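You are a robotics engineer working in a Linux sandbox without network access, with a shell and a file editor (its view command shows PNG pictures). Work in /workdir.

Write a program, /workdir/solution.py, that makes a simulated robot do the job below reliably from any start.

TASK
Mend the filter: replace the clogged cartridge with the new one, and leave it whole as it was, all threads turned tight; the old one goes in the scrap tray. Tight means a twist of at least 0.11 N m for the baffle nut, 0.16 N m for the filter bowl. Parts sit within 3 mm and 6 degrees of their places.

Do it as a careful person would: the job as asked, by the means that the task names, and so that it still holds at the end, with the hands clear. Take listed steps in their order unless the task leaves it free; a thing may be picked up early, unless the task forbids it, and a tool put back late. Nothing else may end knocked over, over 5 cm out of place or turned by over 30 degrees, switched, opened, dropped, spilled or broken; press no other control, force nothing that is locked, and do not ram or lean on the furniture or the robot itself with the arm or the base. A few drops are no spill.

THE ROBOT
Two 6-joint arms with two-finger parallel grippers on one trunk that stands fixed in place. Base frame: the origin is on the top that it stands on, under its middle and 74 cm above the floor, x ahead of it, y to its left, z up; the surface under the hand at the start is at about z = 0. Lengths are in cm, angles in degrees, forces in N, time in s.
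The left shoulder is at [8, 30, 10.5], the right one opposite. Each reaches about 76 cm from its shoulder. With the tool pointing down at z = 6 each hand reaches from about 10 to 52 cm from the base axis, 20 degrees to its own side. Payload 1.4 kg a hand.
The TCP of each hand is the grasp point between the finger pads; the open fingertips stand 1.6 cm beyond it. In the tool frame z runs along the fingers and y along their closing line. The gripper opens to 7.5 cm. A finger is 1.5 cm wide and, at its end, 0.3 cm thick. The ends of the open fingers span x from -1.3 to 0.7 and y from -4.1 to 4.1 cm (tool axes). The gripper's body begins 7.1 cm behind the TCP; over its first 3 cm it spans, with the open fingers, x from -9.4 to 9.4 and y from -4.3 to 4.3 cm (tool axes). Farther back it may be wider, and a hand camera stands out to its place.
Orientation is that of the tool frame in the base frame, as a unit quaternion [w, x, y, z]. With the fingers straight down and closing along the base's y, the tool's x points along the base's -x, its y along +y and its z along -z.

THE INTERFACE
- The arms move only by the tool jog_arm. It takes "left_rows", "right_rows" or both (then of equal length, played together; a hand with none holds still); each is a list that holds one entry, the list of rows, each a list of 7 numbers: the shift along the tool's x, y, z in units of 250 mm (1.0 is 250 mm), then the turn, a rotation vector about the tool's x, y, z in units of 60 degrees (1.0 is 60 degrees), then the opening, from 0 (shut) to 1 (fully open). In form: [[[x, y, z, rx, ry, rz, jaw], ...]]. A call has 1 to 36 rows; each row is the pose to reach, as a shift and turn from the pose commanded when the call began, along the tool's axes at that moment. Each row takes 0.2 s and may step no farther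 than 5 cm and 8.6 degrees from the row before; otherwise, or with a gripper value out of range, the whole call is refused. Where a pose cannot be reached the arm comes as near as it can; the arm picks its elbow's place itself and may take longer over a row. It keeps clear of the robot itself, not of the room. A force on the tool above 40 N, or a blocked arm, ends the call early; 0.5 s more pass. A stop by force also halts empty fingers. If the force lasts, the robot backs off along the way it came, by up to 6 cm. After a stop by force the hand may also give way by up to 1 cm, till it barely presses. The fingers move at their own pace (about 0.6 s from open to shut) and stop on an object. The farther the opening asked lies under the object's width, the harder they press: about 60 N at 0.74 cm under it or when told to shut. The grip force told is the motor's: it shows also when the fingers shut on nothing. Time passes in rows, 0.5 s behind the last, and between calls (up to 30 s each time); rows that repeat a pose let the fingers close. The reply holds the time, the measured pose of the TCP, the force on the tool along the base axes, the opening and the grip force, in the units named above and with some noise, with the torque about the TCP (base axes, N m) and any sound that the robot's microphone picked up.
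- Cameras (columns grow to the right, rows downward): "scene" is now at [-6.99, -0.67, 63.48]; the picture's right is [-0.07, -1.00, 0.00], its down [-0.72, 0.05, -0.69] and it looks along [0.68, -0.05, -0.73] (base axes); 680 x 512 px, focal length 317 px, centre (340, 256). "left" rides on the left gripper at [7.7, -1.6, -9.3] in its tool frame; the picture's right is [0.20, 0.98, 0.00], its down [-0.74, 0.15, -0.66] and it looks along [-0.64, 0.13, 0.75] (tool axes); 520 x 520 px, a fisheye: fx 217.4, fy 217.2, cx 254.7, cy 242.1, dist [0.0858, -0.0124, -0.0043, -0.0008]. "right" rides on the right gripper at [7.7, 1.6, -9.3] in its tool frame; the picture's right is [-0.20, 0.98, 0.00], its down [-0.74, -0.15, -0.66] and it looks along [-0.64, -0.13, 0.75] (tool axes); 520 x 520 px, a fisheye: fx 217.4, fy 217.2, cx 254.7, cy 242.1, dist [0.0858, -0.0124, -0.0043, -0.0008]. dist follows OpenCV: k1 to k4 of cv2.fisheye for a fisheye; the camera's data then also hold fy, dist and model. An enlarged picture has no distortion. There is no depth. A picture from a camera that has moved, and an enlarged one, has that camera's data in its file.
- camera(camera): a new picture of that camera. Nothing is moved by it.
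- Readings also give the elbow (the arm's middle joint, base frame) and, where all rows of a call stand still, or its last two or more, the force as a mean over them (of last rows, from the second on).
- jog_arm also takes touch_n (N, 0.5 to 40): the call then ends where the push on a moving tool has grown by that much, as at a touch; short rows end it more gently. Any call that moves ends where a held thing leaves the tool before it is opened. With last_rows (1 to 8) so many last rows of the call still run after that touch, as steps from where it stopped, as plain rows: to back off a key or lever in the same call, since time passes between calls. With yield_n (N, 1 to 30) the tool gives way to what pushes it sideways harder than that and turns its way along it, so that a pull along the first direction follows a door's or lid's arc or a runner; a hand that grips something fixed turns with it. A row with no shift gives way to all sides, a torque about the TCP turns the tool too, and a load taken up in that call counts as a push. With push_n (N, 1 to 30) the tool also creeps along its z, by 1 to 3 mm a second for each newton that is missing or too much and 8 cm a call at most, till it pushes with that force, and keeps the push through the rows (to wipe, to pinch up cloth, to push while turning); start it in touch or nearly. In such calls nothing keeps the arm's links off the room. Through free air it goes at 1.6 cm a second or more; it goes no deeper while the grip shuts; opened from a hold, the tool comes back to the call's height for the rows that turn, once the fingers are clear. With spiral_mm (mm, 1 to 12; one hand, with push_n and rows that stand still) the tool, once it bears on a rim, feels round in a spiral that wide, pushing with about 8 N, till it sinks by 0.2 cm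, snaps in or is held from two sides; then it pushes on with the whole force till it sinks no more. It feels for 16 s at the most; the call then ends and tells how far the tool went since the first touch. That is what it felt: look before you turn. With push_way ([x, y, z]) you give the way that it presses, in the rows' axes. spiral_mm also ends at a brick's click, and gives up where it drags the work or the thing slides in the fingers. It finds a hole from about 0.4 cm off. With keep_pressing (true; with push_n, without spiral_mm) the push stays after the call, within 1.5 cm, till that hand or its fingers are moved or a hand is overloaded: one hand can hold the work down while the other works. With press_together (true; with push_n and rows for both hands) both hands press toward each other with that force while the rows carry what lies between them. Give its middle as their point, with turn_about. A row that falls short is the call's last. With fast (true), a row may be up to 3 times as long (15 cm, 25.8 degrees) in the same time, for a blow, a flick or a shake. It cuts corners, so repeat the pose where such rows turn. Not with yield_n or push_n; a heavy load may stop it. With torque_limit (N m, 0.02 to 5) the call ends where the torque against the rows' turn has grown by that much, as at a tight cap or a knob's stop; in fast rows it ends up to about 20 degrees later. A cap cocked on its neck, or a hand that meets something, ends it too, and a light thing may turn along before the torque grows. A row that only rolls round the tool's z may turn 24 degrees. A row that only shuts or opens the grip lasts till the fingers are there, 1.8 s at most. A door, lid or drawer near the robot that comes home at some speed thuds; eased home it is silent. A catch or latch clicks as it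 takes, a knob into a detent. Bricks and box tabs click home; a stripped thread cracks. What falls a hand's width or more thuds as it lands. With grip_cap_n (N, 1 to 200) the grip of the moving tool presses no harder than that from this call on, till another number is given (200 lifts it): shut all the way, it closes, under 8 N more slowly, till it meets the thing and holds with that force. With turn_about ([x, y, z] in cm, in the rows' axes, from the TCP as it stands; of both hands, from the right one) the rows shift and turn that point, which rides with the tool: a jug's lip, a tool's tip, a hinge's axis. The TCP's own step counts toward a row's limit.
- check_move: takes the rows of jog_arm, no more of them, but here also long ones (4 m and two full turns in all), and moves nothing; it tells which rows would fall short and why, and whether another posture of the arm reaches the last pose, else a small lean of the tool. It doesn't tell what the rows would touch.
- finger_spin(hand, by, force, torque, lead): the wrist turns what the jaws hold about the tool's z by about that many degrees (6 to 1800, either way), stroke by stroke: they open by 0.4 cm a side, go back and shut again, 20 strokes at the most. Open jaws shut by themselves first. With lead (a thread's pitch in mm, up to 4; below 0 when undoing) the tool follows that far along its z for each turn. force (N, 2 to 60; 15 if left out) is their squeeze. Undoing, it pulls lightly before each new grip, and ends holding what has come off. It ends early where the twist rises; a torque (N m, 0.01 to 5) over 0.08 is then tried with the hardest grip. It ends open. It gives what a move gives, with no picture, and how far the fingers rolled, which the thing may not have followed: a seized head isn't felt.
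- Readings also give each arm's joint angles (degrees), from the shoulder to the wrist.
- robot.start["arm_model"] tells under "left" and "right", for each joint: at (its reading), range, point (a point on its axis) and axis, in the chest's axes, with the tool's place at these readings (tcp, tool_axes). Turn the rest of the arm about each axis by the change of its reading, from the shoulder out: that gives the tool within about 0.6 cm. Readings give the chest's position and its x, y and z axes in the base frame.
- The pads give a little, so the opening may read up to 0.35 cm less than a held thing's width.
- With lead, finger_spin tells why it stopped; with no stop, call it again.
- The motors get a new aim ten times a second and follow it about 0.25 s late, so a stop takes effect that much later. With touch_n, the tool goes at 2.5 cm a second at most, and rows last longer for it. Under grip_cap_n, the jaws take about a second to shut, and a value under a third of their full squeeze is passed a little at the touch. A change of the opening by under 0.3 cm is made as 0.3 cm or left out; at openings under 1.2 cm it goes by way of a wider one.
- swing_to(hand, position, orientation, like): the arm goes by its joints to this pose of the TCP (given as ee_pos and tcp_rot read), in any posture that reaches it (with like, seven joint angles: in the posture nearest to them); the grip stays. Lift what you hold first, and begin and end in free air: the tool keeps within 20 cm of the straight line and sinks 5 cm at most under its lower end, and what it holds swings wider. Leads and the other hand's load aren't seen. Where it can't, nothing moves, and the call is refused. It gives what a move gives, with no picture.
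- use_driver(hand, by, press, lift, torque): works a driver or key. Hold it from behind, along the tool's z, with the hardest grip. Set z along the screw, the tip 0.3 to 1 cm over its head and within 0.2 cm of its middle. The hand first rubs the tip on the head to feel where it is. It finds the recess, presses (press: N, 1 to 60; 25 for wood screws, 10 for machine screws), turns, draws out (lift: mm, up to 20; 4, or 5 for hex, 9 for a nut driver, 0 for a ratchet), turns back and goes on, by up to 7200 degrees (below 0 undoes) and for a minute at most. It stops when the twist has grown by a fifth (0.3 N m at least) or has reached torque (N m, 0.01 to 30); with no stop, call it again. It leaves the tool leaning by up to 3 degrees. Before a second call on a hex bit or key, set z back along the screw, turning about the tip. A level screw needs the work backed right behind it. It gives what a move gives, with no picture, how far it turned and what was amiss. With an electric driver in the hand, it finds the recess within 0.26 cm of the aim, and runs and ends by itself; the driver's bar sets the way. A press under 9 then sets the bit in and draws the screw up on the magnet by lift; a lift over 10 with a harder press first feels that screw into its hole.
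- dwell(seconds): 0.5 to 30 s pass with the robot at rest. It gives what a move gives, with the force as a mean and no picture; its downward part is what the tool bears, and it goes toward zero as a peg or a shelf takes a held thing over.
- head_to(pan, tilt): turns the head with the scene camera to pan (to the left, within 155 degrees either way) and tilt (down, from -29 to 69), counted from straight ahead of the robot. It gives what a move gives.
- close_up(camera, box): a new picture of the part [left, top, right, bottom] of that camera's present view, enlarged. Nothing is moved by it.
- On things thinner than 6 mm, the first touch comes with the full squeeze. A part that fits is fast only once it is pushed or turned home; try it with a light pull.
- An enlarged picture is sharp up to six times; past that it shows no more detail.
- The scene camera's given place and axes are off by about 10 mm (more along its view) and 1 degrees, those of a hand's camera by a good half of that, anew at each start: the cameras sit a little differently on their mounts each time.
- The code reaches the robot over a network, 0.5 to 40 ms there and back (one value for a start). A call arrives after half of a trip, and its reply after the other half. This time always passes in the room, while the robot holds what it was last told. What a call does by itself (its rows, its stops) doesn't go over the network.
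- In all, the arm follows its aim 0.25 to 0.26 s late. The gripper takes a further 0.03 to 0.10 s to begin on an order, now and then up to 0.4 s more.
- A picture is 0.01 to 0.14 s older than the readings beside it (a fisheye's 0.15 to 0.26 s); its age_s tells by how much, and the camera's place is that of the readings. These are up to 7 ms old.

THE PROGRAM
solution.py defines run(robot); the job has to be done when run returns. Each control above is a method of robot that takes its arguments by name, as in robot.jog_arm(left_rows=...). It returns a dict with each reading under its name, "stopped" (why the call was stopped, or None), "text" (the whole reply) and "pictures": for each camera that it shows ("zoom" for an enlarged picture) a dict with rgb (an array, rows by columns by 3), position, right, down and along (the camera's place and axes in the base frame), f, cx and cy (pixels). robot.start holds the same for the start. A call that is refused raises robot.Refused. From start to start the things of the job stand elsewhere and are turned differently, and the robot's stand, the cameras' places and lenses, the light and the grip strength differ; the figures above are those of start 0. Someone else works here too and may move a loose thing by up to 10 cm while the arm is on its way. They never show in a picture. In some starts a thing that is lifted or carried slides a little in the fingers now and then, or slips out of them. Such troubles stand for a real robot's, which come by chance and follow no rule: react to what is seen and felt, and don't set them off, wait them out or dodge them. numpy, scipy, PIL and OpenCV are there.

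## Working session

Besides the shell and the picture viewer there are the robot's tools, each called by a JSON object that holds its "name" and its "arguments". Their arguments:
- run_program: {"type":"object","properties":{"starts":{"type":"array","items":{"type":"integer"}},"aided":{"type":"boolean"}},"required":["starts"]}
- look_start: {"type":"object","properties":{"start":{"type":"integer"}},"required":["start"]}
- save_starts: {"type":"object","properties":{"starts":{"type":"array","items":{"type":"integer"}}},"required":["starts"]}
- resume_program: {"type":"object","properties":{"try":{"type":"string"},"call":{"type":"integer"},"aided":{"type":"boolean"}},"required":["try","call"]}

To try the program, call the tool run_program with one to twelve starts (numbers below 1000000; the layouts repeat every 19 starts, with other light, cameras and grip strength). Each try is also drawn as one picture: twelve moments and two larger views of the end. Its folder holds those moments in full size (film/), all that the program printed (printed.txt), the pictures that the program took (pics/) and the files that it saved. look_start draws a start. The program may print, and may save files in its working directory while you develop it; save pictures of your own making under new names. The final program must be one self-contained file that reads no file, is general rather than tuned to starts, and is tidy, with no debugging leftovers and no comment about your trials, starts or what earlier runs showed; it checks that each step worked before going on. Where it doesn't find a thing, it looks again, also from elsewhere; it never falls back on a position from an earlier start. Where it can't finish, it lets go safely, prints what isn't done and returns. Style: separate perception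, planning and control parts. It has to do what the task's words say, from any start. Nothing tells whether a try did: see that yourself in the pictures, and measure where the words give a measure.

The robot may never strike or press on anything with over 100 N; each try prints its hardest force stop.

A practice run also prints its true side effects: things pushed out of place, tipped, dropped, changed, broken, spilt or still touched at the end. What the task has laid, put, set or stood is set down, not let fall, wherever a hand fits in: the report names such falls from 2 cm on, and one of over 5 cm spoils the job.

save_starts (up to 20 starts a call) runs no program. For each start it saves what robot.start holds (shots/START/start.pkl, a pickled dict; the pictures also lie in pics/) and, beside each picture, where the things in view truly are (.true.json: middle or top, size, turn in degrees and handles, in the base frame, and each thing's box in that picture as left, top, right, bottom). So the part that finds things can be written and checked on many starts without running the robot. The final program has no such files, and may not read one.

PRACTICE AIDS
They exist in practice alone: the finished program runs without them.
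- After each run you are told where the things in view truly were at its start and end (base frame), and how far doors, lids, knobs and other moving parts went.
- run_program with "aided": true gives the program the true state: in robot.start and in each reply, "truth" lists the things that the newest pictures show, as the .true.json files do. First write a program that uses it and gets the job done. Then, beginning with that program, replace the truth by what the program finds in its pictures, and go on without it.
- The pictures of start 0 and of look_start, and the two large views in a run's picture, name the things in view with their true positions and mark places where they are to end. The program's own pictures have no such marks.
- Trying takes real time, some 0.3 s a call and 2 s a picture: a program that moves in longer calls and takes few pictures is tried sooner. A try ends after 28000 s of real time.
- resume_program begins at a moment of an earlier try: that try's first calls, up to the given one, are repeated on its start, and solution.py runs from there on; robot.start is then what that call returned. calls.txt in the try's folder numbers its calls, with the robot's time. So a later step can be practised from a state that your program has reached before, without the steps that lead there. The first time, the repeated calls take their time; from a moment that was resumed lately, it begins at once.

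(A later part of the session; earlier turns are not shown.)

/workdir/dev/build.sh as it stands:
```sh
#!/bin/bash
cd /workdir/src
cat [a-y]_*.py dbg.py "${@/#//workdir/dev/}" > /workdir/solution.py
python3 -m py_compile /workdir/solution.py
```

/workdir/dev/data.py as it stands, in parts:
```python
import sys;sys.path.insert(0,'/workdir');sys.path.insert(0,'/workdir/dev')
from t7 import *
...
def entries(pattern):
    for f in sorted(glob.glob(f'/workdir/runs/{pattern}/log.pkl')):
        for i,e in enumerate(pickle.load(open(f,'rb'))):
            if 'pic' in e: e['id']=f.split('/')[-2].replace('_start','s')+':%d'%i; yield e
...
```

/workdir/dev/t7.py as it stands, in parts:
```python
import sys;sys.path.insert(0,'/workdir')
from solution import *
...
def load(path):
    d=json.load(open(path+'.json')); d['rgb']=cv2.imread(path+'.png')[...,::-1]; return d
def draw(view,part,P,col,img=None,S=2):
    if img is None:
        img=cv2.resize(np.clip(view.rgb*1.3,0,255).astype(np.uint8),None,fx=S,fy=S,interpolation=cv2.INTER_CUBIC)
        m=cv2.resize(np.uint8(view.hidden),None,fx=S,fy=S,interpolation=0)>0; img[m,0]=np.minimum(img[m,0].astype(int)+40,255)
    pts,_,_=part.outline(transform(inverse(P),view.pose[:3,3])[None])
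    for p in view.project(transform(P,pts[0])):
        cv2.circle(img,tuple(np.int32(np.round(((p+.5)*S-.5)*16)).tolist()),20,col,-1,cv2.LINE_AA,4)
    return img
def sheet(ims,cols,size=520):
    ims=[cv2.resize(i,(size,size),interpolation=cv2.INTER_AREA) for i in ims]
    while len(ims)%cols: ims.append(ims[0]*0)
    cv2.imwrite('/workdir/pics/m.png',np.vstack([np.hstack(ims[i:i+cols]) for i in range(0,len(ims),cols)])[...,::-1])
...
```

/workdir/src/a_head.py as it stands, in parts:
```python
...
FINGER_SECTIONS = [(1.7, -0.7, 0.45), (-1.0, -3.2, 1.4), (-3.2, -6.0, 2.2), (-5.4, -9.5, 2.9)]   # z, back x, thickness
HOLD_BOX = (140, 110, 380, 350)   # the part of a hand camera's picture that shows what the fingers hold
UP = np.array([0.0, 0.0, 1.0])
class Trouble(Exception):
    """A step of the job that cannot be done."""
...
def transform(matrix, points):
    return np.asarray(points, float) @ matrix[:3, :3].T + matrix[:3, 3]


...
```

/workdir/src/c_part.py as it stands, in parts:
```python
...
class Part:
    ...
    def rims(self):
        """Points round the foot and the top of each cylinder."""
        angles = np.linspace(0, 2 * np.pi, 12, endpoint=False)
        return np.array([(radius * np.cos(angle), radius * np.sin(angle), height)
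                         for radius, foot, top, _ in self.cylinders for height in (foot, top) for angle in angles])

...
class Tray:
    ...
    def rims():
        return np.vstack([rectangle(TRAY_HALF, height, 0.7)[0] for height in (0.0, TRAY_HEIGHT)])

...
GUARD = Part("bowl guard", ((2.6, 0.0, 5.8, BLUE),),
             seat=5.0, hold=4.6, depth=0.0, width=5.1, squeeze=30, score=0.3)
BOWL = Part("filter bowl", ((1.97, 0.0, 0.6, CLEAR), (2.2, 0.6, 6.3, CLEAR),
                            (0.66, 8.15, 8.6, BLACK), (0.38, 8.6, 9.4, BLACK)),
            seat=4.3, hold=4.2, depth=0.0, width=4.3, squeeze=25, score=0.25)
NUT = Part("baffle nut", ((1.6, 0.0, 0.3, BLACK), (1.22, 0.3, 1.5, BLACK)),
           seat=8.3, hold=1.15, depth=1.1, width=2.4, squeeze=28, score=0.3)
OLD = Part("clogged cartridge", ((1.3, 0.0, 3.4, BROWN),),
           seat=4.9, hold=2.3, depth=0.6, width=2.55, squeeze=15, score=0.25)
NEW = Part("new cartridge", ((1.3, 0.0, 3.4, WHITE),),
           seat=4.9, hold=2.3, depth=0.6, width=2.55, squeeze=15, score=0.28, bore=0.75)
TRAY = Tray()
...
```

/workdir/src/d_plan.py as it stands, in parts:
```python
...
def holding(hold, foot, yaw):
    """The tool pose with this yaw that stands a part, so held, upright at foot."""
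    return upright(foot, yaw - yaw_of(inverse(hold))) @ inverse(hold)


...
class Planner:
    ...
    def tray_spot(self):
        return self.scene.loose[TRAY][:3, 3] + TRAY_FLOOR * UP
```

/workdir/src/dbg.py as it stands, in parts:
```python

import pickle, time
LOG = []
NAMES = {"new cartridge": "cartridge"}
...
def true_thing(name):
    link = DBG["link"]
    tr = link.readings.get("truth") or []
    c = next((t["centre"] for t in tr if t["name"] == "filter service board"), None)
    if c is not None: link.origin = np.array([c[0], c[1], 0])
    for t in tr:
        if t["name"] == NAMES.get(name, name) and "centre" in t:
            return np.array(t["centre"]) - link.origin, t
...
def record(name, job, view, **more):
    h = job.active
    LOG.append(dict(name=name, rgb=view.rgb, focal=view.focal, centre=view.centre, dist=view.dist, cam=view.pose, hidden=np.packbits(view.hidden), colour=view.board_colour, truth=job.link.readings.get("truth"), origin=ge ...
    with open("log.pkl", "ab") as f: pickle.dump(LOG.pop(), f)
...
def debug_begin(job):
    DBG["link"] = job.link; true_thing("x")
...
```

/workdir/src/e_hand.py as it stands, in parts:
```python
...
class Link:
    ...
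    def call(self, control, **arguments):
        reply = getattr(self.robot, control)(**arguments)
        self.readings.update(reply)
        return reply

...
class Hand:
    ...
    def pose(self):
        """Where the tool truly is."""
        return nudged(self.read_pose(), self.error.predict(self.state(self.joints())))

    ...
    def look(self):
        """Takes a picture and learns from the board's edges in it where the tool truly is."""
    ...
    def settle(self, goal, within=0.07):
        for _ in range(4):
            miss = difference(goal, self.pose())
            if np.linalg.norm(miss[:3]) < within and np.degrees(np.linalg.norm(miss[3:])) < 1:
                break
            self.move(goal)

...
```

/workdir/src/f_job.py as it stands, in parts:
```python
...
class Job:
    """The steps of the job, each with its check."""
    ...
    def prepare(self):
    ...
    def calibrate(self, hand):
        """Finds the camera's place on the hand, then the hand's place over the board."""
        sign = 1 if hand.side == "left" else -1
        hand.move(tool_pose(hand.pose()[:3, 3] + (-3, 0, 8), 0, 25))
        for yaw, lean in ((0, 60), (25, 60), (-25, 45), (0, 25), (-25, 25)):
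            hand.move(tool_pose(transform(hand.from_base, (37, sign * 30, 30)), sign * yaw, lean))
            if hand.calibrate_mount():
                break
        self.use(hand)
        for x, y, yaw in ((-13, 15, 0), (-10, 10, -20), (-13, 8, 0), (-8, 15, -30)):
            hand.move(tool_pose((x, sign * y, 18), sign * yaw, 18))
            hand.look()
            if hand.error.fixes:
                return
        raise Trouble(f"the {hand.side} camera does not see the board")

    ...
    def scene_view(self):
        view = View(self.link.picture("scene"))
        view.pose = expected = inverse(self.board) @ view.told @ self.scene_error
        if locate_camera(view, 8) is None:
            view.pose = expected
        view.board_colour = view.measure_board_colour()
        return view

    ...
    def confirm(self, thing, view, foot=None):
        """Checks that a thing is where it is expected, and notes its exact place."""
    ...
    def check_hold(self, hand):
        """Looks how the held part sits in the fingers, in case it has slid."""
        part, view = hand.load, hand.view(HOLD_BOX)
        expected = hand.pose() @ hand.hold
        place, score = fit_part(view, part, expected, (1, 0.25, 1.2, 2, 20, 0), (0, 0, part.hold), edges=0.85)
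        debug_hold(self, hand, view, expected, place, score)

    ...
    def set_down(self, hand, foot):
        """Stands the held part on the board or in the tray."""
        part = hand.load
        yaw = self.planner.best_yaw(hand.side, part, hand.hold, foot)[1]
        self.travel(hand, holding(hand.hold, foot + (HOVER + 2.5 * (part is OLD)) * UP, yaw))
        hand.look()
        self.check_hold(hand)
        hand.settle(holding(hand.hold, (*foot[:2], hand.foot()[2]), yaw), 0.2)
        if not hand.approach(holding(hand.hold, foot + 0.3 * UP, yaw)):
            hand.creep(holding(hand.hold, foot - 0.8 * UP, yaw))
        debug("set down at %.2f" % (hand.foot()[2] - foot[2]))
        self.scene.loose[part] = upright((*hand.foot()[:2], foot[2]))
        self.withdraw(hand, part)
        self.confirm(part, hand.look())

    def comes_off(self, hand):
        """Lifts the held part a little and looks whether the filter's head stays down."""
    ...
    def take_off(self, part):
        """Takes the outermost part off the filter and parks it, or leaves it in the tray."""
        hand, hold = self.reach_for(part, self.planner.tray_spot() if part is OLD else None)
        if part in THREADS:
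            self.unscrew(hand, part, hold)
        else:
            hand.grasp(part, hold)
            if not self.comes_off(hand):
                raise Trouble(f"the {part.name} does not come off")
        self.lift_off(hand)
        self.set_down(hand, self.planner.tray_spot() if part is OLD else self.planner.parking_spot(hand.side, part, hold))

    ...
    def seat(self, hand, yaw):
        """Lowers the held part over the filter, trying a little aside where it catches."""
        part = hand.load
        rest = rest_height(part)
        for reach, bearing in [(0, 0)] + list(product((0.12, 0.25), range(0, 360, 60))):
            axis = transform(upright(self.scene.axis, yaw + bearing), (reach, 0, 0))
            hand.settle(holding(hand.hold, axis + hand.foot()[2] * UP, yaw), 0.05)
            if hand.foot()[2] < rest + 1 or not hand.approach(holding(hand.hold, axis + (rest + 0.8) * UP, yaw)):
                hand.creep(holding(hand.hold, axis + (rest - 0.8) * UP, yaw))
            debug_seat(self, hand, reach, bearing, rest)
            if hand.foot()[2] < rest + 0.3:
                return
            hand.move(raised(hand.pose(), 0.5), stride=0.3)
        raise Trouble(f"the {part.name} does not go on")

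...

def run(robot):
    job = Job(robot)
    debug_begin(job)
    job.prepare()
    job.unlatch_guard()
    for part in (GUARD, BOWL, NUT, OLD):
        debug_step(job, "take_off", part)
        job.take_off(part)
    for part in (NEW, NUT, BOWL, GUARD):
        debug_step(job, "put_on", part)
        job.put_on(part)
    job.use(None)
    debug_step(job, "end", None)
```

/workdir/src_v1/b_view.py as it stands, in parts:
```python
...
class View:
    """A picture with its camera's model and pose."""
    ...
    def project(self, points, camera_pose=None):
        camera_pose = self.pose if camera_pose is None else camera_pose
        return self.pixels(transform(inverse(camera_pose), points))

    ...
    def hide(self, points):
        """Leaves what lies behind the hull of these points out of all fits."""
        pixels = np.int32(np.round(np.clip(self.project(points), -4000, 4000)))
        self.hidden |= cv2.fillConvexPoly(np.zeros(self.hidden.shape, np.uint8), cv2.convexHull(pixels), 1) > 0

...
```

```bash
cd /workdir; cat > dev/logs.py <<'E'
import sys;sys.path.insert(0,'/workdir');sys.path.insert(0,'/workdir/dev')
from t7 import *
import glob
np.set_printoptions(precision=2,suppress=True,linewidth=200)
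PARTS={p.name:p for p in(GUARD,BOWL,NUT,OLD,NEW,TRAY)}
def records(pattern):
    for f in sorted(glob.glob(f'/workdir/runs/{pattern}/log.pkl')):
        with open(f,'rb') as h:
            i=0
            while True:
                try: e=pickle.load(h)
                except EOFError: break
                e['id']=f.split('/')[-2].replace('_start','s')+':%d'%i; i+=1; yield e
def view_of(e):
    pic=dict(rgb=e['rgb'],f=e['focal'][0],fy=e['focal'][1],cx=e['centre'][0]+.5,cy=e['centre'][1]+.5,dist=e['dist'],right=[1,0,0],down=[0,1,0],along=[0,0,1],position=[0,0,0])
    v=View(pic,e['cam']); v.hidden=np.unpackbits(e['hidden'])[:v.hidden.size].reshape(v.hidden.shape)>0; v.board_colour=e['colour']; return v
def true_of(e,name=None):
    name=name or e['part']; name=NAMES.get(name,name)
    for t in e['truth'] or []:
        if t['name']==name and 'centre' in t:
            o=next((u['centre'] for u in e['truth'] if u['name']=='filter service board'),e['origin'])
            return np.array(t['centre'])-[o[0],o[1],0],t['tilt'],t
def true_pose(e):
    t=true_of(e)
    return None if t is None else pose(t[0]-UP*PARTS[e['part']].height/2)
def crop(img,v,P,part,S,half=None):
    px=v.project(transform(P,part.rims()))*S; c=(px.max(0)+px.min(0))/2; h=half or int((px.max(0)-px.min(0)).max()*.7)
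    return cv2.getRectSubPix(img,(2*h,2*h),tuple(map(float,c)))
E
cat > dev/t18.py <<'E'
from logs import *
ims=[]
for e in records('030*'):
    if e['part']!='filter bowl': continue
    v=view_of(e);T=true_pose(e)
    im=draw(v,BOWL,T,(255,0,0),draw(v,BOWL,e['place'],(0,255,0),S=3),S=3)
    ims.append(crop(im,v,T,BOWL,3)); print(e['id'],e['name'],e['t'])
sheet([ims[i] for i in(0,1,2,6,7,8,9,10,11)],3,520)
E
cd dev; python3 t18.py; grep -A14 "STEP put_on filter bowl" ../runs/030_start5/printed.txt | cut -c1-180
```

```text
030s5:12 confirm 114.9
030s5:13 confirm 120.4
030s5:14 confirm 128.8
030s5:15 confirm 141.6
030s5:16 confirm 200.2
030s5:17 confirm 214.3
030s5:18 hold 263.2
030s5:19 confirm 276.9
030s5:49 confirm 888.3
030s5:50 confirm 893.8
030s5:51 hold 902.0
030s5:52 hold 907.0
030s5:53 confirm 997.2
030s5:54 confirm 1074.1
030s5:55 confirm 1113.2
STEP put_on filter bowl t884 cpu 19 head (array([0. , 0. , 5.2]), -91.0, 0)
PLAN filter bowl left lean 20 yaw 15 merit 1.00
   l t888 17 [-8.20 20.76 12.81 y15 l20 s-0] lag [0.05 0.02 -0.09|-0.3 0.2 -0.5] F 1 0 0.3 Tz 0.02 w 6.53 0 
  fix l [0.14 0.12 0.17|-0.2 0.3 0.1] sd 0.15
  CONFIRM filter bowl [-8.3  20.72  0.8 ] score 0.58 ERR [0.1  0.02 0.  ] y118.0 t0
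   l t890 1 [-8.24 20.78 12.93 y15 l20 s-0] lag [0.07 0.06 0.03|-0.1 0.0 -0.0] F 1 1 1.3 Tz 0.01 w 6.53 0 
   l t894 16 [-8.38 20.76 4.98 y15 l20 s-0] lag [-0.07 0.04 -0.01|-0.2 0.1 -0.1] F 0 1 1.1 Tz -0.03 w 6.53 0 
  fix l [0.33 0.02 -0.08|0.0 0.2 0.1] sd 0.23
  CONFIRM filter bowl [-7.71 20.83  0.8 ] score 0.51 ERR [0.69 0.13 0.  ] y118.0 t0
   l t895 1 [-7.82 20.88 4.92 y15 l20 s0] lag [-0.10 0.04 -0.08|0.1 0.2 0.2] F -1 -0 -0.2 Tz 0.0 w 6.53 0 
   l t896 1 [-7.63 20.80 5.01 y15 l20 s0] lag [0.09 -0.03 0.00|0.1 -0.1 0.1] F -1 0 -0.7 Tz -0.03 w 6.53 0 
   l t897 1 [-7.67 20.90 5.01 y15 l20 s0] lag [0.05 0.07 0.01|0.1 -0.0 0.2] F -0 -1 -0.2 Tz 0.02 w 6.53 0 
   l t898 1 [-7.70 20.85 4.99 y15 l20 s0] lag [0.02 0.02 -0.01|0.0 -0.0 -0.2] F 0 -0 0.2 Tz 0.04 w 6.53 0 
   l t900 1 [-7.71 20.87 5.02 y15 l20 s0] lag [0.01 0.04 0.02|0.2 0.1 -0.3] F -0 -0 0.0 Tz 0.0 w 4.21 21 
   l t902 3 [-7.81 20.81 5.90 y15 l20 s0] lag [-0.09 -0.06 -0.12|0.0 0.1 -0.2] F 0 -0 -1.9 Tz 0.02 w 4.21 21 
```

View /workdir/pics/m.png

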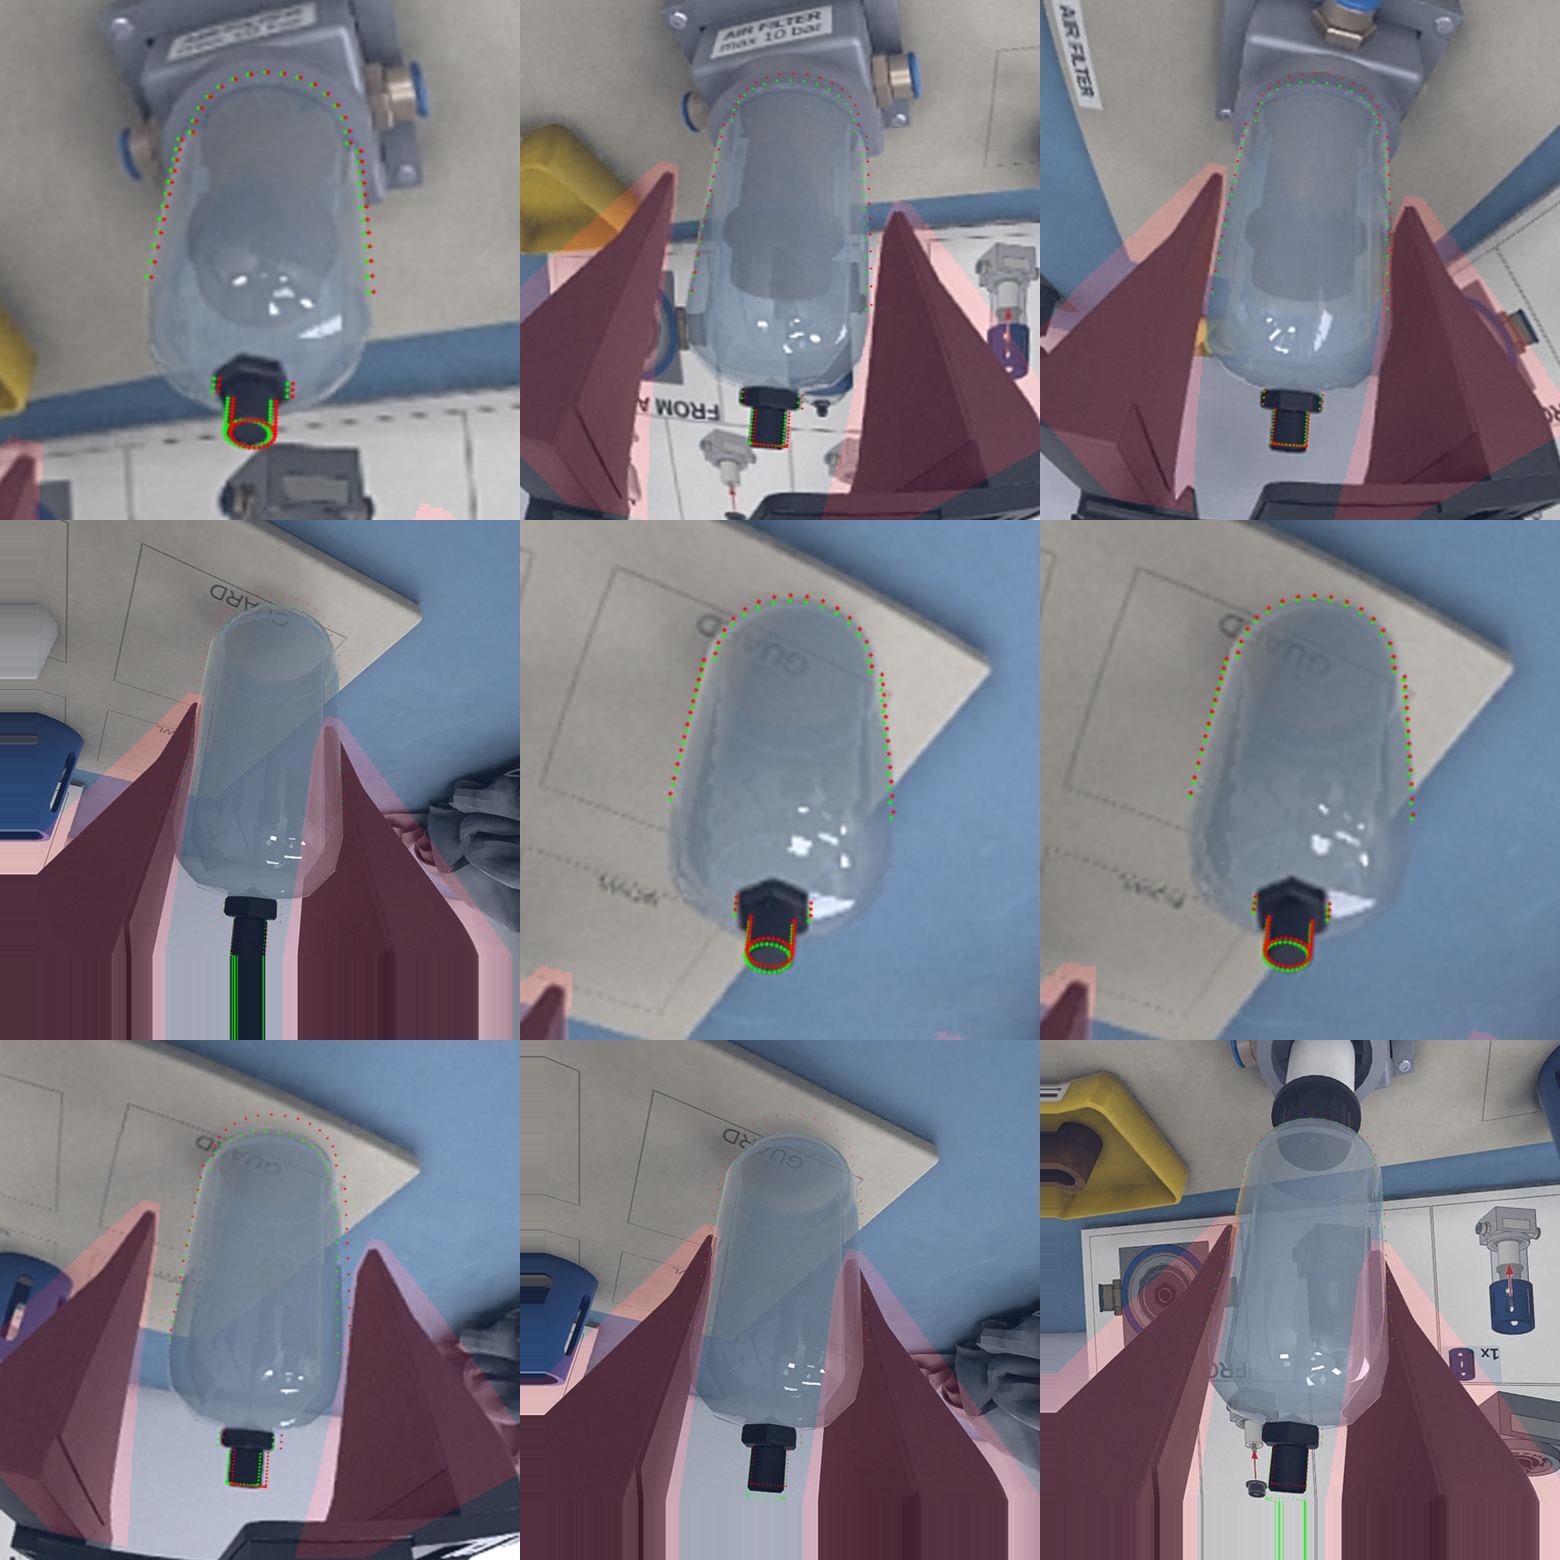

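```bash
cd /workdir; python3 - <<'E'
p='src/f_job.py'; s=open(p).read()
s=s.replace("if hand.foot()[2] < rest + 0.3:\n                return","if hand.foot()[2] < rest + (0.33 if part is NUT else 0.45):\n                return")
s=s.replace('''def run(robot):
    job = Job(robot)
    debug_begin(job)
    job.prepare()
''','''def run(robot):
    job = Job(robot)
    debug_begin(job)
    try:
        work(job)
    except Trouble as trouble:
        debug_trouble(job, trouble)


def work(job):
    job.prepare()
''')
s=s.replace('''        part, view = hand.load, hand.view(HOLD_BOX)
''','''        part, view = hand.load, hand.view(HOLD_BOX)
        record("holdfish", self, hand.look(), part=part.name, expected=hand.pose() @ hand.hold, tool=hand.pose())
        view.pose = hand.pose() @ hand.mount
''')
s=s.replace('''        hand.look()
        self.check_hold(hand)
''','''        self.check_hold(hand)
''')
s=s.replace('''            if not self.comes_off(hand):
                raise Trouble(f"the {part.name} does not come off")
''','''            if not self.comes_off(hand):
                raise Trouble(f"the {part.name} does not come off")
''')
s=s.replace('''        hand.settle(holding(hand.hold, (*foot[:2], hand.foot()[2]), yaw), 0.2)
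''','''        if part is OLD:
            view = hand.look()
            view.hide(transform(hand.pose() @ hand.hold, part.rims()))
            self.confirm(TRAY, view)
            foot = self.planner.tray_spot()
        hand.settle(holding(hand.hold, (*foot[:2], hand.foot()[2]), yaw), 0.2)
''')
open(p,'w').write(s)
p='src/a_head.py'; s=open(p).read()
s=s.replace("HOLD_BOX = (140, 110, 380, 350)","HOLD_BOX = (125, 115, 395, 385)")
open(p,'w').write(s)
E
cat >> src/dbg.py <<'E'
def debug_trouble(job, trouble):
    print("TROUBLE", trouble, "t%.0f" % job.link.readings["t"])
    job.link.call("dwell", seconds=2)
    for v in (job.active.look(), job.scene_view()):
        record("trouble", job, v, part="")
        for n in ("bowl guard", "filter bowl", "baffle nut", "cartridge", "clogged cartridge", "filter head", "scrap tray"):
            t = true_thing(n)
            if t: print("  TRUE", n, t[0].round(1), t[1]["yaw"], t[1]["tilt"])
E
cat > dev/sum.sh <<'E'
#!/bin/bash
for d in /workdir/runs/$1*; do echo "== $(basename $d)"; grep -E "$2" $d/printed.txt | cut -c1-${3:-170}; done
E
chmod +x dev/sum.sh; echo 'print("\n" * 3500)' > /dev/null; python3 - <<'E'
p='/workdir/src/f_job.py'; s=open(p).read()
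s=s.replace('''        debug_trouble(job, trouble)
''','''        debug_trouble(job, trouble)
    debug_end(job)
''')
open(p,'w').write(s)
p='/workdir/src/dbg.py'; s=open(p).read()
s=s.replace('''import pickle, time
''','''import pickle, time, builtins
def print(*a, **k):
    with open("log.txt", "a") as f: builtins.print(*a, **k, file=f)
    if a and str(a[0]).startswith(("TROUBLE", "SETBACK", "TIGHT", "NOT DONE", "DONE")): builtins.print(" ".join(map(str, a))[:110])
def debug_end(job):
    pass
''')
open(p,'w').write(s)
E
sed -i 's/printed.txt/log.txt/' dev/sum.sh; dev/build.sh
```

```text
(no output)
```

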